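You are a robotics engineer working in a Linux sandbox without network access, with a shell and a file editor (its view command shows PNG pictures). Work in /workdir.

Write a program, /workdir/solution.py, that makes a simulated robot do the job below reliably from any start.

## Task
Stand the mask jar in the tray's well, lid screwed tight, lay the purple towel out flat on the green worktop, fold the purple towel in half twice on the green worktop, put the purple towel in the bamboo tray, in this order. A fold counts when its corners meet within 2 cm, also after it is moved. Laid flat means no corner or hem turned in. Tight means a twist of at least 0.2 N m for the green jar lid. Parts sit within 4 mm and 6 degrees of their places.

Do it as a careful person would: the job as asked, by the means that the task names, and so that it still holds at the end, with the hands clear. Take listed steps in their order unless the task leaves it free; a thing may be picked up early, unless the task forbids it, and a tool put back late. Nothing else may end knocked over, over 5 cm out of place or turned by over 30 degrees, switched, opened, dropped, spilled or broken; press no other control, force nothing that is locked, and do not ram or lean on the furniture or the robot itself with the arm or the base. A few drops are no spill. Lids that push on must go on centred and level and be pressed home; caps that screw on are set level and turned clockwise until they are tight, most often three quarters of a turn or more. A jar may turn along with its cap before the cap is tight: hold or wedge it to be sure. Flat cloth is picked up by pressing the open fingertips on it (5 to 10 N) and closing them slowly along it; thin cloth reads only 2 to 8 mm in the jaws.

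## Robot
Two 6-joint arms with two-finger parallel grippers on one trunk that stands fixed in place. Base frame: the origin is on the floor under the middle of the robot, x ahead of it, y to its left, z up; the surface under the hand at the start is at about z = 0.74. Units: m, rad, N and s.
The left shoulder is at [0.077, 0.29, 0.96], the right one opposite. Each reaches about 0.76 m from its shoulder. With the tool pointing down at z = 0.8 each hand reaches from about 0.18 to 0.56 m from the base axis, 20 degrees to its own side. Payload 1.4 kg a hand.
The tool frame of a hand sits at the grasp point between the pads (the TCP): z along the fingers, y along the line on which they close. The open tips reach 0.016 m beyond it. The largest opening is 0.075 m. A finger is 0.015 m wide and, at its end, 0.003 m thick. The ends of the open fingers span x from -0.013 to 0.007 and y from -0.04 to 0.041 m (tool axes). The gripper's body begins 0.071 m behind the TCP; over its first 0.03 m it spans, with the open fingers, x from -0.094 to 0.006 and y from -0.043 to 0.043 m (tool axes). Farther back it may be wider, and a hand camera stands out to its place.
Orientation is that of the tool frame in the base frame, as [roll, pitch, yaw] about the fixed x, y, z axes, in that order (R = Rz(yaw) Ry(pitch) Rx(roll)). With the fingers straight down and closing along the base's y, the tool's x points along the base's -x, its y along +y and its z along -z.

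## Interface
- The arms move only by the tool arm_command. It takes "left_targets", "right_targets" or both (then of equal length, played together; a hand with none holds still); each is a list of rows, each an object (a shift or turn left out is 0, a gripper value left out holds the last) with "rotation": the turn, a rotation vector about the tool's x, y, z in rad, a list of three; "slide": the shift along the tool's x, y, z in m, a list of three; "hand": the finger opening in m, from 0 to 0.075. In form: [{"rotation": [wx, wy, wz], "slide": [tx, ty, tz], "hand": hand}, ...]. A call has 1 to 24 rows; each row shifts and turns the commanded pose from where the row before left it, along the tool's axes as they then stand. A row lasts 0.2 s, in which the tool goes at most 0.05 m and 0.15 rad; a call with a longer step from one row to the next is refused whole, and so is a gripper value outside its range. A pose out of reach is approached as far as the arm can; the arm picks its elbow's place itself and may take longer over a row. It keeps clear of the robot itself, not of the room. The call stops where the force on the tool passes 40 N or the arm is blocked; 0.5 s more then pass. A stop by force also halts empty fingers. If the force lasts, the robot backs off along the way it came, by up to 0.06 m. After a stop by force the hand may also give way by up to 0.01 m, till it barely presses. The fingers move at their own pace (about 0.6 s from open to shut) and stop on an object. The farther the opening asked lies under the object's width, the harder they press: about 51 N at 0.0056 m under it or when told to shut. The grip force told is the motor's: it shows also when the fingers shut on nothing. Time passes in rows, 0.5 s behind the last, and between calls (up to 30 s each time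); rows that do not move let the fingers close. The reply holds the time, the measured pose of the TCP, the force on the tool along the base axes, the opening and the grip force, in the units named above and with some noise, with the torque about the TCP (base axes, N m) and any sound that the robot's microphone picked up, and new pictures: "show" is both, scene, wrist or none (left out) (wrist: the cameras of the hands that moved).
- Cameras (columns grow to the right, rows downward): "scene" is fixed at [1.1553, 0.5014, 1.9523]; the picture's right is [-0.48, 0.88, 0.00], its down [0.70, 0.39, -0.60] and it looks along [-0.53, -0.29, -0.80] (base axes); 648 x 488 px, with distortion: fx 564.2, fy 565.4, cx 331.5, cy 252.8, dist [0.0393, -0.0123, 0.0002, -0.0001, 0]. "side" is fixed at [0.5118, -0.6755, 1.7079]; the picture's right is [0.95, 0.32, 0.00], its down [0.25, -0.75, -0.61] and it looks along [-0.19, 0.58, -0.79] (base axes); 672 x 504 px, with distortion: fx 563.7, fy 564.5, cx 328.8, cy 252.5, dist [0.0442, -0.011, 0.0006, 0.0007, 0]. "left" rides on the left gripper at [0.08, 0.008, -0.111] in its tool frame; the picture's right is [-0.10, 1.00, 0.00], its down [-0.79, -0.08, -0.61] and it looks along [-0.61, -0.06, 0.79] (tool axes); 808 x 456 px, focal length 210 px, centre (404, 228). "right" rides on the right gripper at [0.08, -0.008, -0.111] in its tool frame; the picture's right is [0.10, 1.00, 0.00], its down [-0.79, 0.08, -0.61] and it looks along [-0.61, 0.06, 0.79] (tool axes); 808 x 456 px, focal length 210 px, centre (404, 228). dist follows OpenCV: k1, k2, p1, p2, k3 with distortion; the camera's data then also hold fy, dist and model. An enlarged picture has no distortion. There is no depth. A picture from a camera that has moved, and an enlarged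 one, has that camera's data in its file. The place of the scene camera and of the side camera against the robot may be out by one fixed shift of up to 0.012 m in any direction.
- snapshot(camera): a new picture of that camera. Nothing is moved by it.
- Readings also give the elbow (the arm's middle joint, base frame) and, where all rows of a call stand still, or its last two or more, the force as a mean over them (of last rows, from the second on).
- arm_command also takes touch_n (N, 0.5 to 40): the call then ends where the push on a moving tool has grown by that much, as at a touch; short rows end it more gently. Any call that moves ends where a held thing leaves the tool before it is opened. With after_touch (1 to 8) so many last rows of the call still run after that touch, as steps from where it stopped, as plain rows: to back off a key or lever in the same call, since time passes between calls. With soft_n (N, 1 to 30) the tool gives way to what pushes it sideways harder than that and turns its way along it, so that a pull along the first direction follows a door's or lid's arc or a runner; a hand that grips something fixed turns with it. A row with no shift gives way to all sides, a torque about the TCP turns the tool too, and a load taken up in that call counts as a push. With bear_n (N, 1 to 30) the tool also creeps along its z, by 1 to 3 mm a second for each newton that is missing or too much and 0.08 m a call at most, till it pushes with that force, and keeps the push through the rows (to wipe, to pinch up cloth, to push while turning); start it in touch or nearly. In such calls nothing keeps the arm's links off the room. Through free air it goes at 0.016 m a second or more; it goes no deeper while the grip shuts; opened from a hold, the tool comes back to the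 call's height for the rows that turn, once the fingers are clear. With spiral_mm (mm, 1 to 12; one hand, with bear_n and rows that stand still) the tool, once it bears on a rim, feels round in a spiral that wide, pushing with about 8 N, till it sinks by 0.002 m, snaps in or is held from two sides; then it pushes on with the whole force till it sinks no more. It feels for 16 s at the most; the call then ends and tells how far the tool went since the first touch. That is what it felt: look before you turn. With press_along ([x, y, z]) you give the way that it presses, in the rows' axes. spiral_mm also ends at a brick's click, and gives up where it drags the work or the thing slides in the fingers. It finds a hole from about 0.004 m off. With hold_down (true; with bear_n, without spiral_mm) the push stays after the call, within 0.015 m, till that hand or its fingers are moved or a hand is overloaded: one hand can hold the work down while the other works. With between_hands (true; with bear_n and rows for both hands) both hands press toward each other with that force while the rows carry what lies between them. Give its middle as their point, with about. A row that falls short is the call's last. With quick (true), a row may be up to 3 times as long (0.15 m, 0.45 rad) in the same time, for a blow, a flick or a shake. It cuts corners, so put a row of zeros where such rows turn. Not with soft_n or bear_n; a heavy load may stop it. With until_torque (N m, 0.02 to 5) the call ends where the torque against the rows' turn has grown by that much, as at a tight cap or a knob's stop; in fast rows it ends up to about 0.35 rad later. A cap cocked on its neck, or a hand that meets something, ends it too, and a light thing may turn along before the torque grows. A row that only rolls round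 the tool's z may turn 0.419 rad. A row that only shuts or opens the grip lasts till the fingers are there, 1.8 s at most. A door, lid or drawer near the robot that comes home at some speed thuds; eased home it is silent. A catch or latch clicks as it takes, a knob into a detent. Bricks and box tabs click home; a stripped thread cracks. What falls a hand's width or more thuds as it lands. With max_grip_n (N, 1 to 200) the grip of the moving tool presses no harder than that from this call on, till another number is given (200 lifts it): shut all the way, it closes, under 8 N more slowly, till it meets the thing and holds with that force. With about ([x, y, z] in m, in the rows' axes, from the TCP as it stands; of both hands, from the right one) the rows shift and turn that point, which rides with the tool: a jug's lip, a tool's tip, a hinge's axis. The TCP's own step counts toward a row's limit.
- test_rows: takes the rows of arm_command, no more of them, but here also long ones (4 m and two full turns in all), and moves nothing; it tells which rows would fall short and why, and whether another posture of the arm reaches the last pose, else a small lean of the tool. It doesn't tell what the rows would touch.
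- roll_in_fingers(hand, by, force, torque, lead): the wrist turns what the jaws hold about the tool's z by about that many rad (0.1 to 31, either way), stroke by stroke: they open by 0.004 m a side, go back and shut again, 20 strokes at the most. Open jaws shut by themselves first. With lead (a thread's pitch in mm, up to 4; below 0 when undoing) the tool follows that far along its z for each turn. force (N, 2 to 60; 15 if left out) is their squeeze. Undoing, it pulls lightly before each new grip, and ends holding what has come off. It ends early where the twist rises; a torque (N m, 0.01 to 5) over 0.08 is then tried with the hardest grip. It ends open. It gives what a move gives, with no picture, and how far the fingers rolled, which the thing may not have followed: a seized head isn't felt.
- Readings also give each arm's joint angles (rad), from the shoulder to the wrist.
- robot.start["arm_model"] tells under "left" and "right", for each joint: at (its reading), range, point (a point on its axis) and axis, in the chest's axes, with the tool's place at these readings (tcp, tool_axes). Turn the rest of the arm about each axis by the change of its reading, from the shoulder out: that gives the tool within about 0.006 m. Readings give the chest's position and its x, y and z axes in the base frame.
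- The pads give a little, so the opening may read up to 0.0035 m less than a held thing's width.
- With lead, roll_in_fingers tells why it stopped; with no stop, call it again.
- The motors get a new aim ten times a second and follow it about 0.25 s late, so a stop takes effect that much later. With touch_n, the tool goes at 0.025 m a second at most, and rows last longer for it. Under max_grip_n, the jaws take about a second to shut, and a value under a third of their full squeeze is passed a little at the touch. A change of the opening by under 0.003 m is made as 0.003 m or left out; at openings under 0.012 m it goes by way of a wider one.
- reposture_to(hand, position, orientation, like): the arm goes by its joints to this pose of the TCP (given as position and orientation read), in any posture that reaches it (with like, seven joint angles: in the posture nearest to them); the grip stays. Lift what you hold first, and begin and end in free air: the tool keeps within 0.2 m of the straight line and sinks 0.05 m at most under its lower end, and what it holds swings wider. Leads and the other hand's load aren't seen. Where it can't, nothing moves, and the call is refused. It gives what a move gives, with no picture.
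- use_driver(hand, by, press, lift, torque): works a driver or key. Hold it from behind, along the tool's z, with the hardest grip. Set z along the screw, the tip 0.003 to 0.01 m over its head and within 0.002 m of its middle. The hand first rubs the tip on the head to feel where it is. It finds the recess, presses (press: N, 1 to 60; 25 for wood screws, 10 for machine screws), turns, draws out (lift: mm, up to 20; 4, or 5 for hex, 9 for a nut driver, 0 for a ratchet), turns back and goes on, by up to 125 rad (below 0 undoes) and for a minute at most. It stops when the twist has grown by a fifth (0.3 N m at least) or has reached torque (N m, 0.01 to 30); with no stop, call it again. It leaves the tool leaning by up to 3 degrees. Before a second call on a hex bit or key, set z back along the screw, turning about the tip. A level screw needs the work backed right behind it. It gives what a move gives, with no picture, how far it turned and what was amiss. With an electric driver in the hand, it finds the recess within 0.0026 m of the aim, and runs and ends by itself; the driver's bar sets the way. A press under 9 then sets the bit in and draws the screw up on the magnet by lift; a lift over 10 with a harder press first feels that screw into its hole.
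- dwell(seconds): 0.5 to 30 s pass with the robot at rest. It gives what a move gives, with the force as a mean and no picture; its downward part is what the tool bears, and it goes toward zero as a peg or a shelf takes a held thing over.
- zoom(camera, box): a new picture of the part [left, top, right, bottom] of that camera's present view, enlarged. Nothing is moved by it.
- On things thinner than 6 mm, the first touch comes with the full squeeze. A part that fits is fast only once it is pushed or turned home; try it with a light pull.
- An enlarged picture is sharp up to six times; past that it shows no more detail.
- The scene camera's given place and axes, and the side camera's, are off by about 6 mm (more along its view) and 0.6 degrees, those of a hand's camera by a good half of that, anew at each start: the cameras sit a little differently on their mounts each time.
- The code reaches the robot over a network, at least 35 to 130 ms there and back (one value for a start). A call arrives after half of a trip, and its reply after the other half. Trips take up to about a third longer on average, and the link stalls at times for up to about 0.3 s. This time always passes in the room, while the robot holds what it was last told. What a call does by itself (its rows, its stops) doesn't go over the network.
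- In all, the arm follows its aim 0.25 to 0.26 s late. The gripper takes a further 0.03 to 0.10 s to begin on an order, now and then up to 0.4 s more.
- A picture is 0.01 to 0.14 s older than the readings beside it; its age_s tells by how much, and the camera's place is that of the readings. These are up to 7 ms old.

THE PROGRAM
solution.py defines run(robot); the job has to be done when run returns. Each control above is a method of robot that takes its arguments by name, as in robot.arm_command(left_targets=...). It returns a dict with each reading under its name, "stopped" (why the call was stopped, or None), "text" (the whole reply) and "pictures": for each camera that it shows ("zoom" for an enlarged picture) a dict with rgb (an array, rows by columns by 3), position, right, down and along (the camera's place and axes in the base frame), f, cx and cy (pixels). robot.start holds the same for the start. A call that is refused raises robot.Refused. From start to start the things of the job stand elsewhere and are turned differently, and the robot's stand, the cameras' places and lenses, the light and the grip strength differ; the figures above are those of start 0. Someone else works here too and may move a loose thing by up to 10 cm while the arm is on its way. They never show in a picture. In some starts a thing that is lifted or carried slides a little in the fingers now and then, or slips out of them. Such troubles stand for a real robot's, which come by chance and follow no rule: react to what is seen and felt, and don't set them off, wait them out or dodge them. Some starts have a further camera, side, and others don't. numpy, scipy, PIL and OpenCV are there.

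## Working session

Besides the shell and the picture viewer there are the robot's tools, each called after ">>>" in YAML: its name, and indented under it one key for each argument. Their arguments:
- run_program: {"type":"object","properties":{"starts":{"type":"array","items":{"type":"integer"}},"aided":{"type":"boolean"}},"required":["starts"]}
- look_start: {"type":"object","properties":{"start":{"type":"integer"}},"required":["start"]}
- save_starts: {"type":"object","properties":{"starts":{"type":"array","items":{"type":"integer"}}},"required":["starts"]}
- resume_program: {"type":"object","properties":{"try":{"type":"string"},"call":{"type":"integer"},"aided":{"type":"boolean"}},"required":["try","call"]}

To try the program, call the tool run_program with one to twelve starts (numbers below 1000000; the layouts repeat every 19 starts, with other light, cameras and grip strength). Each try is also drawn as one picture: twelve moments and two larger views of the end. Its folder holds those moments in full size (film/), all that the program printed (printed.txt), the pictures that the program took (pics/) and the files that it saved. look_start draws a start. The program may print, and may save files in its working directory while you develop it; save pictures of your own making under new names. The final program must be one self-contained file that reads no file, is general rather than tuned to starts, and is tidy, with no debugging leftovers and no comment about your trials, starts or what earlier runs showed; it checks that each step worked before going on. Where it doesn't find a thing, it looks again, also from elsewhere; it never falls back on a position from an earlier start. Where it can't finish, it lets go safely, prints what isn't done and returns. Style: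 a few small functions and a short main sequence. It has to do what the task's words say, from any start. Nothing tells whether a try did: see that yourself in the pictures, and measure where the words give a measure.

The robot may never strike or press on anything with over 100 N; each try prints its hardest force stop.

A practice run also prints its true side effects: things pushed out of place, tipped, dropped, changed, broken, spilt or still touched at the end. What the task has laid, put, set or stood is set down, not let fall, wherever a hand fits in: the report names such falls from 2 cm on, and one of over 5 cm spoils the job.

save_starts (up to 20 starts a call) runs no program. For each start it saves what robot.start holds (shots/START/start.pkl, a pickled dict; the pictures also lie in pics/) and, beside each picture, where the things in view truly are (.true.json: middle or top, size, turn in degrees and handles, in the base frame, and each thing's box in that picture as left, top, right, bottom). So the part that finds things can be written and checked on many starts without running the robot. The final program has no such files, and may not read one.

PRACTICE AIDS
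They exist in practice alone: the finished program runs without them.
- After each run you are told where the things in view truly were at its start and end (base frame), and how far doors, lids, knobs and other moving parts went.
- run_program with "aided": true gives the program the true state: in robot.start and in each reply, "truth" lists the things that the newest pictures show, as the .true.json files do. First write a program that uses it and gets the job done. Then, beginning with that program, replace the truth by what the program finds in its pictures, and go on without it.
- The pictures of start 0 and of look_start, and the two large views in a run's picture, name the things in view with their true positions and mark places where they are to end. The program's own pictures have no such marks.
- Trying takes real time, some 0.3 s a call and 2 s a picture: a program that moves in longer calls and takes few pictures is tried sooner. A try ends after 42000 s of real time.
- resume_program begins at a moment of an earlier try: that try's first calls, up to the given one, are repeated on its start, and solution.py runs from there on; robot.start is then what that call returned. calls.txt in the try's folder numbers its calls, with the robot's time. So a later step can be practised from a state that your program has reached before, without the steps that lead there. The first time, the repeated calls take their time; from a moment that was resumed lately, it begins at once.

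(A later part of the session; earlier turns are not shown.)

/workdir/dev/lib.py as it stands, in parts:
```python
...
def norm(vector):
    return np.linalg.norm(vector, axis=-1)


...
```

>>> run_program:
  starts: [436,437,438,439,440,441,442,443,444,445,446,447]

```text
start 436: the program ran to its end; ended at 4567 s after 2291 calls; force stops 0; side effects: none; picture: runs/147_start436/film.png
truly, at the start (base frame, m): mask jar middle [0.497, 0.258, 0.764], turned 128.0 degrees; green jar lid middle [0.583, 0.413, 0.747], turned -122.0 degrees; purple towel middle [0.464, 0.122, 0.765], its own corners [[0.378, 0.099, 0.743], [0.499, -0.004, 0.743], [0.568, 0.149, 0.743], [0.366, 0.103, 0.778]], 26% lying open; green worktop top [0.435, 0.038, 0.74], turned -90.0 degrees; tray top [0.301, -0.298, 0.745], turned -90.0 degrees; compact lid middle [0.305, 0.62, 0.814], turned to -0.0 degrees (shut 0.0, open 115.0); blush compact middle [0.305, 0.62, 0.805], turned -90.0 degrees; tester wipe middle [0.404, 0.567, 0.804], its own corners [[0.373, 0.6, 0.803], [0.375, 0.54, 0.803], [0.435, 0.534, 0.803], [0.433, 0.594, 0.803]], 100% lying open; stray mascara middle [0.395, 0.68, 0.86], turned 0.0 degrees; tester brush middle [0.338, 0.737, 0.808], turned 86.0 degrees; bamboo tray middle [0.337, -0.298, 0.753], turned -90.0 degrees; tester brush middle [0.338, 0.777, 0.808], turned 86.0 degrees; glass cloth middle [0.538, 0.638, 0.803], its own corners [[0.459, 0.71, 0.804], [0.467, 0.562, 0.803], [0.614, 0.567, 0.803], [0.606, 0.715, 0.803]], 100% lying open
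truly, at the end (base frame, m): mask jar middle [0.47, -0.298, 0.769], turned 34.0 degrees; green jar lid middle [0.47, -0.298, 0.79], turned -112.0 degrees; purple towel middle [0.385, 0.147, 0.747], its own corners [[0.284, -0.082, 0.744], [0.497, 0.052, 0.743], [0.475, 0.378, 0.743], [0.348, 0.182, 0.754]], 61% lying open; green worktop top [0.435, 0.038, 0.74], turned -90.0 degrees; tray top [0.301, -0.298, 0.745], turned -90.0 degrees; tester wipe middle [0.404, 0.567, 0.804], its own corners [[0.373, 0.6, 0.803], [0.375, 0.54, 0.803], [0.435, 0.534, 0.803], [0.433, 0.594, 0.803]], 100% lying open; bamboo tray middle [0.337, -0.298, 0.753], turned -90.0 degrees; pink scent flask middle [0.275, -0.583, 0.774], turned -85.0 degrees; compact lid middle [0.305, 0.62, 0.814], turned to -0.0 degrees (shut 0.0, open 115.0); blush compact middle [0.305, 0.62, 0.805], turned -90.0 degrees; atomiser pump middle [0.425, -0.603, 0.782], turned -90.0 degrees; stray mascara middle [0.395, 0.68, 0.86], turned 0.0 degrees; purple scent flask middle [0.291, -0.653, 0.774], turned -87.0 degrees; atomiser pump middle [0.425, -0.653, 0.782], turned -90.0 degrees; pump holder middle [0.425, -0.653, 0.769], turned -90.0 degrees; atomiser pump middle [0.425, -0.703, 0.782], turned -90.0 degrees
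truly, parts that move: compact lid turns from 0 (shut) to 115 (open) degrees: -0 at the start, -0 to -0 on the way, -0 at the end; shaker cup turns from 0 (shut) to 360 (open) degrees: -0 at the start, -0 to -0 on the way, -0 at the end
Trying again: the fingers missed the towel
Trying again: the fingers missed the towel
The fold is not true: the towel is spread out again.
The corners don't meet closely enough: the towel is folded anew.
The fold is not true: the towel is spread out again.
The corners don't meet closely enough: the towel is folded anew.
Trying again: the towel was lost on the way
Trying again: the fingers missed the towel
Trying again: the fingers missed the towel
Trying again: the fingers missed the towel
Trying again: the fingers missed the towel
The fold is not true: the towel is spread out again.
The corners don't meet closely enough: the towel is folded anew.
Trying again: the fingers missed the towel
The fold is not true: the towel is spread out again.
Trying again: the towel was lost on the way
Trying again: the fingers missed the towel
The corners have come apart: the towel is folded anew.
Trying again: the towel was not found
The corners have come apart: the towel is folded anew.
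The corners don't meet closely enough: the towel is folded anew.
Trying again: the towel was lost on the way
Not done: laying the towel flat, folding it twice and putting it in the tray; making sure that the jar still stands in the well

start 437: the program ran to its end; ended at 881 s after 524 calls; force stops 0; side effects: none; picture: runs/147_start437/film.png
truly, at the start (base frame, m): mask jar middle [0.412, 0.37, 0.764], turned 0.0 degrees; green jar lid middle [0.506, 0.371, 0.747], turned 146.0 degrees; purple towel middle [0.357, 0.093, 0.764], its own corners [[0.27, 0.072, 0.743], [0.391, -0.031, 0.743], [0.471, 0.134, 0.743], [0.257, 0.111, 0.765]], 26% lying open; green worktop top [0.435, -0.012, 0.74], turned -90.0 degrees; tray top [0.301, -0.348, 0.745], turned -90.0 degrees; bamboo tray middle [0.337, -0.348, 0.753], turned -90.0 degrees; tester wipe middle [0.404, 0.517, 0.804], its own corners [[0.373, 0.55, 0.803], [0.375, 0.49, 0.803], [0.435, 0.484, 0.803], [0.433, 0.544, 0.803]], 100% lying open
truly, at the end (base frame, m): mask jar middle [0.47, -0.347, 0.769], turned -106.0 degrees; green jar lid middle [0.47, -0.347, 0.79], turned -179.0 degrees; purple towel middle [0.305, -0.324, 0.757], its own corners [[0.204, -0.26, 0.753], [0.207, -0.26, 0.748], [0.213, -0.261, 0.771], [0.204, -0.26, 0.759]], 25% lying open; green worktop top [0.435, -0.012, 0.74], turned -90.0 degrees; tray top [0.301, -0.347, 0.745], turned -90.0 degrees; compact lid middle [0.305, 0.57, 0.814], turned to -0.0 degrees (shut 0.0, open 115.0); blush compact middle [0.305, 0.57, 0.805], turned -90.0 degrees; tester wipe middle [0.404, 0.517, 0.804], its own corners [[0.373, 0.55, 0.803], [0.375, 0.49, 0.803], [0.435, 0.484, 0.803], [0.433, 0.544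, 0.803]], 100% lying open; bamboo tray middle [0.337, -0.347, 0.753], turned -90.0 degrees; stray mascara middle [0.395, 0.63, 0.86], turned 0.0 degrees; pink scent flask middle [0.275, -0.633, 0.774], turned -85.0 degrees; tester brush middle [0.338, 0.687, 0.808], turned 86.0 degrees; atomiser pump middle [0.425, -0.653, 0.782], turned -90.0 degrees; purple scent flask middle [0.291, -0.703, 0.774], turned -87.0 degrees; glass cloth middle [0.538, 0.588, 0.803], its own corners [[0.459, 0.66, 0.804], [0.467, 0.512, 0.803], [0.614, 0.517, 0.803], [0.606, 0.665, 0.803]], 100% lying open; tester brush middle [0.338, 0.727, 0.808], turned 86.0 degrees
truly, parts that move: compact lid turns from 0 (shut) to 115 (open) degrees: -0 at the start, -0 to -0 on the way, -0 at the end
The corners don't meet closely enough: the towel is folded anew.
Trying again: a hand was stopped over the towel
Trying again: a hand was stopped over the towel
The closed jar stands in the well, and the folded towel lies in the tray.

start 438: the program ran to its end; ended at 1104 s after 578 calls; force stops 0; side effects: none; picture: runs/147_start438/film.png
truly, at the start (base frame, m): mask jar middle [0.62, 0.358, 0.764], turned 161.0 degrees; green jar lid middle [0.433, 0.34, 0.747], turned 95.0 degrees; purple towel middle [0.547, 0.082, 0.763], its own corners [[0.455, 0.028, 0.743], [0.62, -0.02, 0.743], [0.675, 0.13, 0.743], [0.455, 0.035, 0.776]], 27% lying open; green worktop top [0.585, 0.038, 0.74], turned -90.0 degrees; tray top [0.451, -0.298, 0.745], turned -90.0 degrees; compact lid middle [0.455, 0.62, 0.814], turned to -0.0 degrees (shut 0.0, open 115.0); blush compact middle [0.455, 0.62, 0.805], turned -90.0 degrees; bamboo tray middle [0.487, -0.298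, 0.753], turned -90.0 degrees; tester wipe middle [0.554, 0.567, 0.804], its own corners [[0.523, 0.6, 0.803], [0.525, 0.54, 0.803], [0.585, 0.534, 0.803], [0.583, 0.594, 0.803]], 100% lying open; stray mascara middle [0.545, 0.68, 0.86], turned 0.0 degrees; tester brush middle [0.488, 0.737, 0.808], turned 86.0 degrees; tester brush middle [0.488, 0.777, 0.808], turned 86.0 degrees
truly, at the end (base frame, m): mask jar middle [0.621, -0.297, 0.769], turned 83.0 degrees; green jar lid middle [0.621, -0.297, 0.79], turned 111.0 degrees; purple towel middle [0.457, -0.276, 0.757], its own corners [[0.359, -0.21, 0.766], [0.349, -0.211, 0.759], [0.35, -0.221, 0.754], [0.359, -0.21, 0.748]], 26% lying open; green worktop top [0.585, 0.038, 0.74], turned -90.0 degrees; tray top [0.451, -0.297, 0.745], turned -90.0 degrees; pink scent flask middle [0.425, -0.583, 0.774], turned -85.0 degrees; compact lid middle [0.455, 0.62, 0.814], turned to -0.0 degrees (shut 0.0, open 115.0); blush compact middle [0.455, 0.62, 0.805], turned -90.0 degrees; bamboo tray middle [0.487, -0.297, 0.753], turned -90.0 degrees; tester wipe middle [0.554, 0.567, 0.804], its own corners [[0.523, 0.6, 0.803], [0.525, 0.54, 0.803], [0.585, 0.534, 0.803], [0.583, 0.594, 0.803]], 100% lying open; purple scent flask middle [0.441, -0.653, 0.774], turned -87.0 degrees; stray mascara middle [0.545, 0.68, 0.86], turned 0.0 degrees; atomiser pump middle [0.575, -0.603, 0.782], turned -90.0 degrees; teal scent flask middle [0.433, -0.722, 0.774], turned -97.0 degrees; atomiser pump middle [0.575, -0.653, 0.782], turned -90.0 degrees; tester brush middle [0.488, 0.737, 0.808], turned 86.0 degrees
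truly, parts that move: compact lid turns from 0 (shut) to 115 (open) degrees: -0 at the start, -0 to -0 on the way, -0 at the end
The corners don't meet closely enough: the towel is folded anew.
The closed jar stands in the well, and the folded towel lies in the tray.

start 439: the program ran to its end; ended at 2375 s after 1241 calls; force stops 0; side effects: none; picture: runs/147_start439/film.png
truly, at the start (base frame, m): mask jar middle [0.554, 0.383, 0.764], turned -53.0 degrees; green jar lid middle [0.461, 0.219, 0.747], turned -75.0 degrees; purple towel middle [0.354, 0.099, 0.764], its own corners [[0.278, 0.022, 0.743], [0.45, 0.011, 0.743], [0.445, 0.189, 0.754], [0.276, 0.038, 0.772]], 27% lying open; green worktop top [0.435, -0.012, 0.74], turned -90.0 degrees; tray top [0.301, -0.348, 0.745], turned -90.0 degrees; compact lid middle [0.305, 0.57, 0.814], turned to -0.0 degrees (shut 0.0, open 115.0); blush compact middle [0.305, 0.57, 0.805], turned -90.0 degrees; tester wipe middle [0.404, 0.517, 0.804], its own corners [[0.373, 0.55, 0.803], [0.375, 0.49, 0.803], [0.435, 0.484, 0.803], [0.433, 0.544, 0.803]], 100% lying open; stray mascara middle [0.395, 0.63, 0.86], turned 0.0 degrees; tester brush middle [0.338, 0.687, 0.808], turned 86.0 degrees; tester brush middle [0.338, 0.727, 0.808], turned 86.0 degrees; bamboo tray middle [0.337, -0.348, 0.753], turned -90.0 degrees; glass cloth middle [0.538, 0.588, 0.803], its own corners [[0.459, 0.66, 0.804], [0.467, 0.512, 0.803], [0.614, 0.517, 0.803], [0.606, 0.665, 0.803]], 100% lying open
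truly, at the end (base frame, m): mask jar middle [0.47, -0.348, 0.769], turned -159.0 degrees; green jar lid middle [0.47, -0.348, 0.79], turned -108.0 degrees; purple towel middle [0.304, -0.324, 0.757], its own corners [[0.208, -0.263, 0.766], [0.194, -0.262, 0.764], [0.196, -0.263, 0.754], [0.202, -0.263, 0.748]], 26% lying open; green worktop top [0.435, -0.012, 0.74], turned -90.0 degrees; tray top [0.3, -0.348, 0.745], turned -90.0 degrees; compact lid middle [0.305, 0.57, 0.814], turned to -0.0 degrees (shut 0.0, open 115.0); blush compact middle [0.305, 0.57, 0.805], turned -90.0 degrees; tester wipe middle [0.404, 0.517, 0.804], its own corners [[0.373, 0.55, 0.803], [0.375, 0.49, 0.803], [0.435, 0.484, 0.803], [0.433, 0.544, 0.803]], 100% lying open; bamboo tray middle [0.337, -0.348, 0.753], turned -90.0 degrees; stray mascara middle [0.395, 0.63, 0.86], turned 0.0 degrees; pink scent flask middle [0.275, -0.633, 0.774], turned -85.0 degrees; tester brush middle [0.338, 0.687, 0.808], turned 86.0 degrees; atomiser pump middle [0.425, -0.653, 0.782], turned -90.0 degrees; glass cloth middle [0.538, 0.588, 0.803], its own corners [[0.459, 0.66, 0.804], [0.467, 0.512, 0.803], [0.614, 0.517, 0.803], [0.606, 0.665, 0.803]], 100% lying open; purple scent flask middle [0.291, -0.703, 0.774], turned -87.0 degrees; tester brush middle [0.338, 0.727, 0.808], turned 86.0 degrees
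truly, parts that move: compact lid turns from 0 (shut) to 115 (open) degrees: -0 at the start, -0 to -0 on the way, -0 at the end; shaker cup turns from 0 (shut) to 360 (open) degrees: -0 at the start, -0 to -0 on the way, -0 at the end
The fold is not true: the towel is spread out again.
The corners don't meet closely enough: the towel is folded anew.
The corners don't meet closely enough: the towel is folded anew.
Trying again: the fingers missed the towel
Trying again: the towel was not found
Trying again: the towel was lost on the way
Trying again: the fingers missed the towel
Trying again: the fingers missed the towel
Trying again: the fingers missed the towel
The corners don't meet closely enough: the towel is folded anew.
Trying again: the towel was lost on the way
The closed jar stands in the well, and the folded towel lies in the tray.

start 440: the program ran to its end; ended at 996 s after 558 calls; force stops 0; side effects: none; picture: runs/147_start440/film.png
truly, at the start (base frame, m): mask jar middle [0.559, 0.282, 0.764], turned 117.0 degrees; green jar lid middle [0.297, 0.427, 0.747], turned 39.0 degrees; purple towel middle [0.525, 0.118, 0.764], its own corners [[0.438, 0.046, 0.743], [0.606, 0.015, 0.743], [0.593, 0.191, 0.762], [0.436, 0.079, 0.773]], 26% lying open; green worktop top [0.535, 0.038, 0.74], turned -90.0 degrees; tray top [0.401, -0.298, 0.745], turned -90.0 degrees; compact lid middle [0.405, 0.62, 0.814], turned to -0.0 degrees (shut 0.0, open 115.0); blush compact middle [0.405, 0.62, 0.805], turned -90.0 degrees; tester wipe middle [0.504, 0.567, 0.804], its own corners [[0.473, 0.6, 0.803], [0.475, 0.54, 0.803], [0.535, 0.534, 0.803], [0.533, 0.594, 0.803]], 100% lying open; stray mascara middle [0.495, 0.68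, 0.86], turned 0.0 degrees; tester brush middle [0.438, 0.737, 0.808], turned 86.0 degrees; bamboo tray middle [0.437, -0.298, 0.753], turned -90.0 degrees; tester brush middle [0.438, 0.777, 0.808], turned 86.0 degrees
truly, at the end (base frame, m): mask jar middle [0.559, -0.297, 0.769], turned 36.0 degrees; green jar lid middle [0.559, -0.297, 0.79], turned 50.0 degrees; purple towel middle [0.392, -0.274, 0.757], its own corners [[0.289, -0.214, 0.753], [0.298, -0.21, 0.749], [0.294, -0.21, 0.765], [0.284, -0.21, 0.759]], 26% lying open; green worktop top [0.535, 0.038, 0.74], turned -90.0 degrees; tray top [0.389, -0.297, 0.745], turned -90.0 degrees; pink scent flask middle [0.375, -0.583, 0.774], turned -85.0 degrees; compact lid middle [0.405, 0.62, 0.814], turned to -0.0 degrees (shut 0.0, open 115.0); blush compact middle [0.405, 0.62, 0.805], turned -90.0 degrees; bamboo tray middle [0.425, -0.297, 0.753], turned -90.0 degrees; tester wipe middle [0.504, 0.567, 0.804], its own corners [[0.473, 0.6, 0.803], [0.475, 0.54, 0.803], [0.535, 0.534, 0.803], [0.533, 0.594, 0.803]], 100% lying open; purple scent flask middle [0.391, -0.653, 0.774], turned -87.0 degrees; stray mascara middle [0.495, 0.68, 0.86], turned 0.0 degrees; atomiser pump middle [0.525, -0.603, 0.782], turned -90.0 degrees; teal scent flask middle [0.383, -0.722, 0.774], turned -97.0 degrees; atomiser pump middle [0.525, -0.653, 0.782], turned -90.0 degrees; tester brush middle [0.438, 0.737, 0.808], turned 86.0 degrees
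truly, parts that move: compact lid turns from 0 (shut) to 115 (open) degrees: -0 at the start, -0 to -0 on the way, -0 at the end
The corners don't meet closely enough: the towel is folded anew.
The closed jar stands in the well, and the folded towel lies in the tray.

start 441: the program ran to its end; ended at 1269 s after 764 calls; force stops 0; side effects: none; picture: runs/147_start441/film.png
truly, at the start (base frame, m): mask jar middle [0.332, 0.252, 0.764], turned -62.0 degrees; green jar lid middle [0.66, 0.279, 0.747], turned 65.0 degrees; purple towel middle [0.562, 0.068, 0.763], its own corners [[0.467, 0.021, 0.743], [0.619, -0.05, 0.743], [0.712, 0.092, 0.749], [0.469, 0.046, 0.769]], 28% lying open; green worktop top [0.535, -0.012, 0.74], turned -90.0 degrees; tray top [0.401, -0.348, 0.745], turned -90.0 degrees; compact lid middle [0.405, 0.57, 0.814], turned to -0.0 degrees (shut 0.0, open 115.0); blush compact middle [0.405, 0.57, 0.805], turned -90.0 degrees; tester wipe middle [0.504, 0.517, 0.804], its own corners [[0.473, 0.55, 0.803], [0.475, 0.49, 0.803], [0.535, 0.484, 0.803], [0.533, 0.544, 0.803]], 100% lying open; stray mascara middle [0.495, 0.63, 0.86], turned 0.0 degrees; tester brush middle [0.438, 0.687, 0.808], turned 86.0 degrees; bamboo tray middle [0.437, -0.348, 0.753], turned -90.0 degrees; tester brush middle [0.438, 0.727, 0.808], turned 86.0 degrees; glass cloth middle [0.638, 0.588, 0.803], its own corners [[0.559, 0.66, 0.804], [0.567, 0.512, 0.803], [0.714, 0.517, 0.803], [0.706, 0.665, 0.803]], 100% lying open
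truly, at the end (base frame, m): mask jar middle [0.571, -0.348, 0.769], turned -146.0 degrees; green jar lid middle [0.571, -0.348, 0.79], turned 66.0 degrees; purple towel middle [0.405, -0.325, 0.758], its own corners [[0.304, -0.259, 0.748], [0.3, -0.263, 0.756], [0.303, -0.262, 0.762], [0.317, -0.262, 0.768]], 25% lying open; green worktop top [0.535, -0.012, 0.74], turned -90.0 degrees; tray top [0.401, -0.346, 0.745], turned -90.0 degrees; compact lid middle [0.405, 0.57, 0.814], turned to -0.0 degrees (shut 0.0, open 115.0); blush compact middle [0.405, 0.57, 0.805], turned -90.0 degrees; bamboo tray middle [0.438, -0.347, 0.753], turned -90.0 degrees; tester wipe middle [0.504, 0.517, 0.804], its own corners [[0.473, 0.55, 0.803], [0.475, 0.49, 0.803], [0.535, 0.484, 0.803], [0.533, 0.544, 0.803]], 100% lying open; pink scent flask middle [0.375, -0.633, 0.774], turned -85.0 degrees; stray mascara middle [0.495, 0.63, 0.86], turned 0.0 degrees; tester brush middle [0.438, 0.687, 0.808], turned 86.0 degrees; purple scent flask middle [0.391, -0.703, 0.774], turned -87.0 degrees; atomiser pump middle [0.525, -0.653, 0.782], turned -90.0 degrees; tester brush middle [0.438, 0.727, 0.808], turned 86.0 degrees; atomiser pump middle [0.525, -0.703, 0.782], turned -90.0 degrees
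truly, parts that move: compact lid turns from 0 (shut) to 115 (open) degrees: -0 at the start, -0 to -0 on the way, -0 at the end; shaker cup turns from 0 (shut) to 360 (open) degrees: -0 at the start, -0 to -0 on the way, -0 at the end
The corners don't meet closely enough: the towel is folded anew.
The fold is not true: the towel is spread out again.
The corners have come apart: the towel is folded anew.
The closed jar stands in the well, and the folded towel lies in the tray.

start 442: the program ran to its end; ended at 1391 s after 735 calls; force stops 0; side effects: none; picture: runs/147_start442/film.png
truly, at the start (base frame, m): mask jar middle [0.366, 0.229, 0.764], turned 138.0 degrees; green jar lid middle [0.389, 0.393, 0.747], turned 128.0 degrees; purple towel middle [0.415, 0.008, 0.766], its own corners [[0.326, -0.039, 0.743], [0.478, -0.104, 0.743], [0.521, 0.068, 0.743], [0.326, -0.022, 0.785]], 24% lying open; green worktop top [0.435, -0.012, 0.74], turned -90.0 degrees; tray top [0.301, -0.348, 0.745], turned -90.0 degrees; bamboo tray middle [0.337, -0.348, 0.753], turned -90.0 degrees; tester wipe middle [0.404, 0.517, 0.804], its own corners [[0.373, 0.55, 0.803], [0.375, 0.49, 0.803], [0.435, 0.484, 0.803], [0.433, 0.544, 0.803]], 100% lying open
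truly, at the end (base frame, m): mask jar middle [0.471, -0.348, 0.769], turned 56.0 degrees; green jar lid middle [0.471, -0.348, 0.79], turned 131.0 degrees; purple towel middle [0.31, -0.323, 0.757], its own corners [[0.199, -0.264, 0.761], [0.214, -0.26, 0.765], [0.207, -0.261, 0.75], [0.202, -0.263, 0.756]], 26% lying open; green worktop top [0.435, -0.012, 0.74], turned -90.0 degrees; tray top [0.301, -0.347, 0.745], turned -90.0 degrees; compact lid middle [0.305, 0.57, 0.814], turned to -0.0 degrees (shut 0.0, open 115.0); blush compact middle [0.305, 0.57, 0.805], turned -90.0 degrees; tester wipe middle [0.404, 0.517, 0.804], its own corners [[0.373, 0.55, 0.803], [0.375, 0.49, 0.803], [0.435, 0.484, 0.803], [0.433, 0.544, 0.803]], 100% lying open; bamboo tray middle [0.337, -0.347, 0.753], turned -90.0 degrees; stray mascara middle [0.395, 0.63, 0.86], turned 0.0 degrees; pink scent flask middle [0.275, -0.633, 0.774], turned -85.0 degrees; tester brush middle [0.338, 0.687, 0.808], turned 86.0 degrees; atomiser pump middle [0.425, -0.653, 0.782], turned -90.0 degrees; purple scent flask middle [0.291, -0.703, 0.774], turned -87.0 degrees; glass cloth middle [0.538, 0.588, 0.803], its own corners [[0.459, 0.66, 0.804], [0.467, 0.512, 0.803], [0.614, 0.517, 0.803], [0.606, 0.665, 0.803]], 100% lying open; tester brush middle [0.338, 0.727, 0.808], turned 86.0 degrees
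truly, parts that move: compact lid turns from 0 (shut) to 115 (open) degrees: -0 at the start, -0 to -0 on the way, -0 at the end; shaker cup turns from 0 (shut) to 360 (open) degrees: -0 at the start, -0 to -0 on the way, -0 at the end; 30 second key slides from 0 (shut) to 2 (open) mm: -0 at the start, -0 to -0 on the way, -0 at the end
Trying again: the fingers missed the towel
The corners don't meet closely enough: the towel is folded anew.
The corners don't meet closely enough: the towel is folded anew.
The closed jar stands in the well, and the folded towel lies in the tray.

start 443: the program ran to its end; ended at 580 s after 347 calls; force stops 0; side effects: none; picture: runs/147_start443/film.png
truly, at the start (base frame, m): mask jar middle [0.444, 0.321, 0.764], turned 47.0 degrees; green jar lid middle [0.365, 0.188, 0.747], turned 69.0 degrees; purple towel middle [0.416, 0.055, 0.765], its own corners [[0.322, 0.017, 0.743], [0.462, -0.07, 0.743], [0.534, 0.103, 0.743], [0.313, 0.085, 0.762]], 26% lying open; green worktop top [0.435, -0.012, 0.74], turned -90.0 degrees; tray top [0.301, -0.348, 0.745], turned -90.0 degrees; bamboo tray middle [0.337, -0.348, 0.753], turned -90.0 degrees; tester wipe middle [0.404, 0.517, 0.804], its own corners [[0.373, 0.55, 0.803], [0.375, 0.49, 0.803], [0.435, 0.484, 0.803], [0.433, 0.544, 0.803]], 100% lying open
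truly, at the end (base frame, m): mask jar middle [0.469, -0.348, 0.769], turned -51.0 degrees; green jar lid middle [0.469, -0.348, 0.79], turned 106.0 degrees; purple towel middle [0.298, -0.326, 0.758], its own corners [[0.19, -0.273, 0.761], [0.206, -0.26, 0.765], [0.193, -0.261, 0.748], [0.191, -0.261, 0.76]], 25% lying open; green worktop top [0.435, -0.012, 0.74], turned -90.0 degrees; tray top [0.301, -0.348, 0.745], turned -90.0 degrees; compact lid middle [0.305, 0.57, 0.814], turned to -0.0 degrees (shut 0.0, open 115.0); tester wipe middle [0.404, 0.517, 0.804], its own corners [[0.373, 0.55, 0.803], [0.375, 0.49, 0.803], [0.435, 0.484, 0.803], [0.433, 0.544, 0.803]], 100% lying open; blush compact middle [0.305, 0.57, 0.805], turned -90.0 degrees; bamboo tray middle [0.337, -0.348, 0.753], turned -90.0 degrees; stray mascara middle [0.395, 0.63, 0.86], turned 0.0 degrees; pink scent flask middle [0.275, -0.633, 0.774], turned -85.0 degrees; atomiser pump middle [0.425, -0.653, 0.782], turned -90.0 degrees; tester brush middle [0.338, 0.687, 0.808], turned 86.0 degrees; glass cloth middle [0.538, 0.588, 0.803], its own corners [[0.459, 0.66, 0.804], [0.467, 0.512, 0.803], [0.614, 0.517, 0.803], [0.606, 0.665, 0.803]], 100% lying open; purple scent flask middle [0.291, -0.703, 0.774], turned -87.0 degrees; tester brush middle [0.338, 0.727, 0.808], turned 86.0 degrees
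truly, parts that move: compact lid turns from 0 (shut) to 115 (open) degrees: -0 at the start, -0 to -0 on the way, -0 at the end
The closed jar stands in the well, and the folded towel lies in the tray.

start 444: the program ran to its end; ended at 692 s after 398 calls; force stops 0; side effects: none; picture: runs/147_start444/film.png
truly, at the start (base frame, m): mask jar middle [0.315, 0.23, 0.764], turned 95.0 degrees; green jar lid middle [0.519, 0.296, 0.747], turned -33.0 degrees; purple towel middle [0.552, 0.049, 0.764], its own corners [[0.462, 0.003, 0.743], [0.617, -0.064, 0.743], [0.69, 0.079, 0.754], [0.458, 0.025, 0.762]], 26% lying open; green worktop top [0.535, -0.012, 0.74], turned -90.0 degrees; tray top [0.401, -0.348, 0.745], turned -90.0 degrees; bamboo tray middle [0.437, -0.348, 0.753], turned -90.0 degrees
truly, at the end (base frame, m): mask jar middle [0.571, -0.348, 0.769], turned 18.0 degrees; green jar lid middle [0.571, -0.348, 0.79], turned -64.0 degrees; purple towel middle [0.402, -0.324, 0.757], its own corners [[0.292, -0.269, 0.761], [0.307, -0.262, 0.767], [0.297, -0.261, 0.751], [0.293, -0.263, 0.757]], 25% lying open; green worktop top [0.535, -0.012, 0.74], turned -90.0 degrees; tray top [0.401, -0.348, 0.745], turned -90.0 degrees; compact lid middle [0.405, 0.57, 0.814], turned to -0.0 degrees (shut 0.0, open 115.0); blush compact middle [0.405, 0.57, 0.805], turned -90.0 degrees; bamboo tray middle [0.437, -0.348, 0.753], turned -90.0 degrees; tester wipe middle [0.504, 0.517, 0.804], its own corners [[0.473, 0.55, 0.803], [0.475, 0.49, 0.803], [0.535, 0.484, 0.803], [0.533, 0.544, 0.803]], 100% lying open; pink scent flask middle [0.375, -0.633, 0.774], turned -85.0 degrees; stray mascara middle [0.495, 0.63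, 0.86], turned 0.0 degrees; tester brush middle [0.438, 0.687, 0.808], turned 86.0 degrees; purple scent flask middle [0.391, -0.703, 0.774], turned -87.0 degrees; atomiser pump middle [0.525, -0.653, 0.782], turned -90.0 degrees; tester brush middle [0.438, 0.727, 0.808], turned 86.0 degrees; atomiser pump middle [0.525, -0.703, 0.782], turned -90.0 degrees
truly, parts that move: compact lid turns from 0 (shut) to 115 (open) degrees: -0 at the start, -0 to -0 on the way, -0 at the end; shaker cup turns from 0 (shut) to 360 (open) degrees: -0 at the start, -0 to -0 on the way, -0 at the end
The closed jar stands in the well, and the folded towel lies in the tray.

start 445: the program ran to its end; ended at 581 s after 336 calls; force stops 0; side effects: none; picture: runs/147_start445/film.png
truly, at the start (base frame, m): mask jar middle [0.354, 0.429, 0.764], turned 153.0 degrees; green jar lid middle [0.437, 0.304, 0.747], turned 157.0 degrees; purple towel middle [0.411, 0.114, 0.766], its own corners [[0.325, 0.094, 0.743], [0.444, -0.008, 0.743], [0.517, 0.142, 0.748], [0.324, 0.095, 0.792]], 24% lying open; green worktop top [0.485, 0.038, 0.74], turned -90.0 degrees; tray top [0.351, -0.298, 0.745], turned -90.0 degrees; bamboo tray middle [0.387, -0.298, 0.753], turned -90.0 degrees; tester wipe middle [0.454, 0.567, 0.804], its own corners [[0.423, 0.6, 0.803], [0.425, 0.54, 0.803], [0.485, 0.534, 0.803], [0.483, 0.594, 0.803]], 100% lying open
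truly, at the end (base frame, m): mask jar middle [0.519, -0.298, 0.769], turned 41.0 degrees; green jar lid middle [0.519, -0.298, 0.79], turned 162.0 degrees; purple towel middle [0.355, -0.276, 0.757], its own corners [[0.25, -0.212, 0.759], [0.26, -0.21, 0.764], [0.256, -0.21, 0.748], [0.251, -0.213, 0.753]], 26% lying open; green worktop top [0.485, 0.038, 0.74], turned -90.0 degrees; tray top [0.351, -0.297, 0.745], turned -90.0 degrees; compact lid middle [0.355, 0.62, 0.814], turned to -0.0 degrees (shut 0.0, open 115.0); pink scent flask middle [0.325, -0.583, 0.774], turned -85.0 degrees; bamboo tray middle [0.387, -0.297, 0.753], turned -90.0 degrees; blush compact middle [0.355, 0.62, 0.805], turned -90.0 degrees; tester wipe middle [0.454, 0.567, 0.804], its own corners [[0.423, 0.6, 0.803], [0.425, 0.54, 0.803], [0.485, 0.534, 0.803], [0.483, 0.594, 0.803]], 100% lying open; purple scent flask middle [0.341, -0.653, 0.774], turned -87.0 degrees; atomiser pump middle [0.475, -0.603, 0.782], turned -90.0 degrees; stray mascara middle [0.445, 0.68, 0.86], turned 0.0 degrees; atomiser pump middle [0.475, -0.653, 0.782], turned -90.0 degrees; pump holder middle [0.475, -0.653, 0.769], turned -90.0 degrees; teal scent flask middle [0.333, -0.722, 0.774], turned -97.0 degrees
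truly, parts that move: compact lid turns from 0 (shut) to 115 (open) degrees: -0 at the start, -0 to -0 on the way, -0 at the end
The closed jar stands in the well, and the folded towel lies in the tray.

start 446: the program ran to its end; ended at 1378 s after 788 calls; force stops 0; side effects: none; picture: runs/147_start446/film.png
truly, at the start (base frame, m): mask jar middle [0.371, 0.307, 0.764], turned 146.0 degrees; green jar lid middle [0.294, 0.088, 0.747], turned -149.0 degrees; purple towel middle [0.428, 0.023, 0.763], its own corners [[0.337, -0.041, 0.743], [0.503, -0.078, 0.743], [0.504, 0.11, 0.756], [0.35, -0.041, 0.781]], 26% lying open; green worktop top [0.485, -0.062, 0.74], turned -90.0 degrees; tray top [0.351, -0.397, 0.745], turned -90.0 degrees; bamboo tray middle [0.387, -0.397, 0.753], turned -90.0 degrees
truly, at the end (base frame, m): mask jar middle [0.521, -0.399, 0.769], turned 44.0 degrees; green jar lid middle [0.521, -0.399, 0.79], turned -110.0 degrees; purple towel middle [0.356, -0.375, 0.757], its own corners [[0.261, -0.31, 0.766], [0.244, -0.314, 0.76], [0.25, -0.317, 0.754], [0.258, -0.31, 0.749]], 26% lying open; green worktop top [0.485, -0.062, 0.74], turned -90.0 degrees; tray top [0.351, -0.398, 0.745], turned -90.0 degrees; compact lid middle [0.355, 0.52, 0.814], turned to -0.0 degrees (shut 0.0, open 115.0); blush compact middle [0.355, 0.52, 0.805], turned -90.0 degrees; tester wipe middle [0.454, 0.467, 0.804], its own corners [[0.423, 0.5, 0.803], [0.425, 0.44, 0.803], [0.485, 0.434, 0.803], [0.483, 0.494, 0.803]], 100% lying open; stray mascara middle [0.445, 0.58, 0.86], turned 0.0 degrees; bamboo tray middle [0.387, -0.398, 0.753], turned -90.0 degrees; tester brush middle [0.388, 0.637, 0.808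], turned 86.0 degrees; tester brush middle [0.388, 0.677, 0.808], turned 86.0 degrees; pink scent flask middle [0.325, -0.683, 0.774], turned -85.0 degrees; glass cloth middle [0.588, 0.538, 0.803], its own corners [[0.509, 0.61, 0.804], [0.517, 0.462, 0.803], [0.664, 0.467, 0.803], [0.656, 0.615, 0.803]], 100% lying open; atomiser pump middle [0.475, -0.703, 0.782], turned -90.0 degrees; purple scent flask middle [0.341, -0.753, 0.774], turned -87.0 degrees
truly, parts that move: compact lid turns from 0 (shut) to 115 (open) degrees: -0 at the start, -0 to -0 on the way, -0 at the end
The corners don't meet closely enough: the towel is folded anew.
The corners don't meet closely enough: the towel is folded anew.
The corners don't meet closely enough: the towel is folded anew.
The closed jar stands in the well, and the folded towel lies in the tray.

start 447: the program ran to its end; ended at 536 s after 316 calls; force stops 0; side effects: none; picture: runs/147_start447/film.png
truly, at the start (base frame, m): mask jar middle [0.444, 0.243, 0.764], turned 123.0 degrees; green jar lid middle [0.353, 0.292, 0.747], turned 148.0 degrees; purple towel middle [0.441, 0.039, 0.766], its own corners [[0.352, 0.016, 0.743], [0.477, -0.083, 0.743], [0.558, 0.067, 0.755], [0.346, 0.032, 0.777]], 25% lying open; green worktop top [0.535, -0.012, 0.74], turned -90.0 degrees; tray top [0.401, -0.348, 0.745], turned -90.0 degrees; compact lid middle [0.405, 0.57, 0.814], turned to -0.0 degrees (shut 0.0, open 115.0); blush compact middle [0.405, 0.57, 0.805], turned -90.0 degrees; tester wipe middle [0.504, 0.517, 0.804], its own corners [[0.473, 0.55, 0.803], [0.475, 0.49, 0.803], [0.535, 0.484, 0.803], [0.533, 0.544, 0.803]], 100% lying open; stray mascara middle [0.495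, 0.63, 0.86], turned 0.0 degrees; tester brush middle [0.438, 0.687, 0.808], turned 86.0 degrees; tester brush middle [0.438, 0.727, 0.808], turned 86.0 degrees; bamboo tray middle [0.437, -0.348, 0.753], turned -90.0 degrees; glass cloth middle [0.638, 0.588, 0.803], its own corners [[0.559, 0.66, 0.804], [0.567, 0.512, 0.803], [0.714, 0.517, 0.803], [0.706, 0.665, 0.803]], 100% lying open
truly, at the end (base frame, m): mask jar middle [0.571, -0.348, 0.769], turned 44.0 degrees; green jar lid middle [0.571, -0.348, 0.79], turned 157.0 degrees; purple towel middle [0.405, -0.323, 0.757], its own corners [[0.299, -0.26, 0.759], [0.312, -0.25, 0.773], [0.312, -0.26, 0.748], [0.304, -0.26, 0.754]], 27% lying open; green worktop top [0.535, -0.012, 0.74], turned -90.0 degrees; tray top [0.401, -0.348, 0.745], turned -90.0 degrees; compact lid middle [0.405, 0.57, 0.814], turned to -0.0 degrees (shut 0.0, open 115.0); blush compact middle [0.405, 0.57, 0.805], turned -90.0 degrees; bamboo tray middle [0.437, -0.348, 0.753], turned -90.0 degrees; tester wipe middle [0.504, 0.517, 0.804], its own corners [[0.473, 0.55, 0.803], [0.475, 0.49, 0.803], [0.535, 0.484, 0.803], [0.533, 0.544, 0.803]], 100% lying open; pink scent flask middle [0.375, -0.633, 0.774], turned -85.0 degrees; stray mascara middle [0.495, 0.63, 0.86], turned 0.0 degrees; tester brush middle [0.438, 0.687, 0.808], turned 86.0 degrees; purple scent flask middle [0.391, -0.703, 0.774], turned -87.0 degrees; atomiser pump middle [0.525, -0.653, 0.782], turned -90.0 degrees; tester brush middle [0.438, 0.727, 0.808], turned 86.0 degrees; atomiser pump middle [0.525, -0.703, 0.782], turned -90.0 degrees
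truly, parts that move: compact lid turns from 0 (shut) to 115 (open) degrees: -0 at the start, -0 to -0 on the way, -0 at the end
The closed jar stands in the well, and the folded towel lies in the tray.
```

```bash
cd /workdir/runs; python3 - <<'E'
import numpy as np,itertools
C={437:[[0.204,-0.26],[0.207,-0.26],[0.213,-0.261],[0.204,-0.26]],438:[[0.359,-0.21],[0.349,-0.211],[0.35,-0.221],[0.359,-0.21]],439:[[0.208,-0.263],[0.194,-0.262],[0.196,-0.263],[0.202,-0.263]],440:[[0.289,-0.214],[0.298,-0.21],[0.294,-0.21],[0.284,-0.21]],441:[[0.304,-0.259],[0.3,-0.263],[0.303,-0.262],[0.317,-0.262]],442:[[0.199,-0.264],[0.214,-0.26],[0.207,-0.261],[0.202,-0.263]],443:[[0.19,-0.273],[0.206,-0.26],[0.193,-0.261],[0.191,-0.261]],444:[[0.292,-0.269],[0.307,-0.262],[0.297,-0.261],[0.293,-0.263]],445:[[0.25,-0.212],[0.26,-0.21],[0.256,-0.21],[0.251,-0.213]],446:[[0.261,-0.31],[0.244,-0.314],[0.25,-0.317],[0.258,-0.31]],447:[[0.299,-0.26],[0.312,-0.25],[0.312,-0.26],[0.304,-0.26]]}
for s in range(436,448):
    L=[l.split() for l in open(f'147_start{s}/calls.txt') if l[0].isdigit()]
    t=np.array([float(l[1]) for l in L]);k=[l[3] for l in L];n=[int(l[0]) for l in L]
    d=np.diff(t,prepend=0);runs=[];c=0
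    for i in range(min(len(L),260)):
        if k[i]=='arm_command' and .75<d[i]<1.25: c+=1
        else:
            if c>=6: runs.append((n[i-c],c))
            c=0
    long=[n[i] for i in range(min(len(L),200)) if k[i]=='arm_command' and 5.2<d[i]<6.2]
    sp=max(np.linalg.norm(np.subtract(a,b)) for a,b in itertools.combinations(C[s],2))*1e3 if s in C else np.nan
    print(s,'spread %.1f'%sp,runs,long)
E
sed -n 20,60p 147_start443/calls.txt | tr '\n' ';'; ls 147_start443/pics | head -40 | tr '\n' ' '
```

```text
436 spread nan [(113, 17)] [70, 75, 84, 150]
437 spread 9.1 [(76, 15), (102, 6)] [23, 33, 38, 47, 111]
438 spread 14.2 [(94, 9), (115, 9)] [51, 56, 65, 138]
439 spread 14.0 [(94, 11), (117, 9)] [51, 56, 65, 129]
440 spread 14.0 [(94, 26), (131, 6)] [42, 51, 56, 65, 160]
441 spread 17.0 [(96, 26), (133, 8), (152, 6)] [15, 53, 58, 67, 181]
442 spread 15.5 [(75, 14), (100, 6)] [32, 37, 46, 109, 128]
443 spread 20.6 [(76, 15), (102, 6)] [23, 33, 38, 47, 111]
444 spread 16.6 [(80, 26), (117, 6)] [37, 42, 51, 146]
445 spread 10.2 [(76, 14)] [23, 33, 38, 47, 110, 172]
446 spread 17.5 [(89, 22)] [24, 46, 51, 60, 132]
447 spread 16.4 [(75, 8), (95, 8)] [32, 37, 46, 128]
20 42.5 s arm_command;21 44.1 s arm_command;22 45.3 s arm_command;23 50.8 s arm_command;24 52.7 s arm_command;25 52.8 s snapshot;26 52.8 s zoom;27 54.5 s arm_command;28 55.7 s arm_command;29 56.8 s arm_command;30 58.0 s arm_command;31 59.1 s arm_command;32 60.6 s arm_command;33 66.1 s arm_command;34 67.0 s arm_command;35 68.0 s arm_command;36 68.9 s arm_command;37 70.1 s arm_command;38 75.5 s arm_command;39 76.7 s arm_command;40 76.7 s snapshot;41 76.8 s zoom;42 78.0 s arm_command;43 79.2 s arm_command;44 80.3 s arm_command;45 81.8 s arm_command;46 83.2 s arm_command;47 88.6 s arm_command;48 89.5 s arm_command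;49 90.5 s arm_command;50 91.4 s arm_command;51 92.6 s arm_command;52 95.6 s arm_command;53 97.8 s arm_command;54 100.2 s arm_command;55 103.4 s arm_command;56 103.4 s snapshot;57 103.5 s zoom;58 104.7 s arm_command;59 105.9 s arm_command;60 107.1 s arm_command;000_left.json 000_left.png 000_right.json 000_right.png 000_scene.json 000_scene.png 000_side.json 000_side.png 001_left.json 001_left.png 001_right.json 001_right.png 002_left.json 002_left.png 002_right.json 002_right.png 003_left.json 003_left.png 003_right.json 003_right.png 005_left.json 005_left.png 005_right.json 005_right.png 006_left.json 006_left.png 006_right.json 006_right.png 007_left.json 007_left.png 007_right.json 007_right.png 009_left.json 009_left.png 009_right.json 009_right.png 010_left.json 010_left.png 010_right.json 010_right.png 
```

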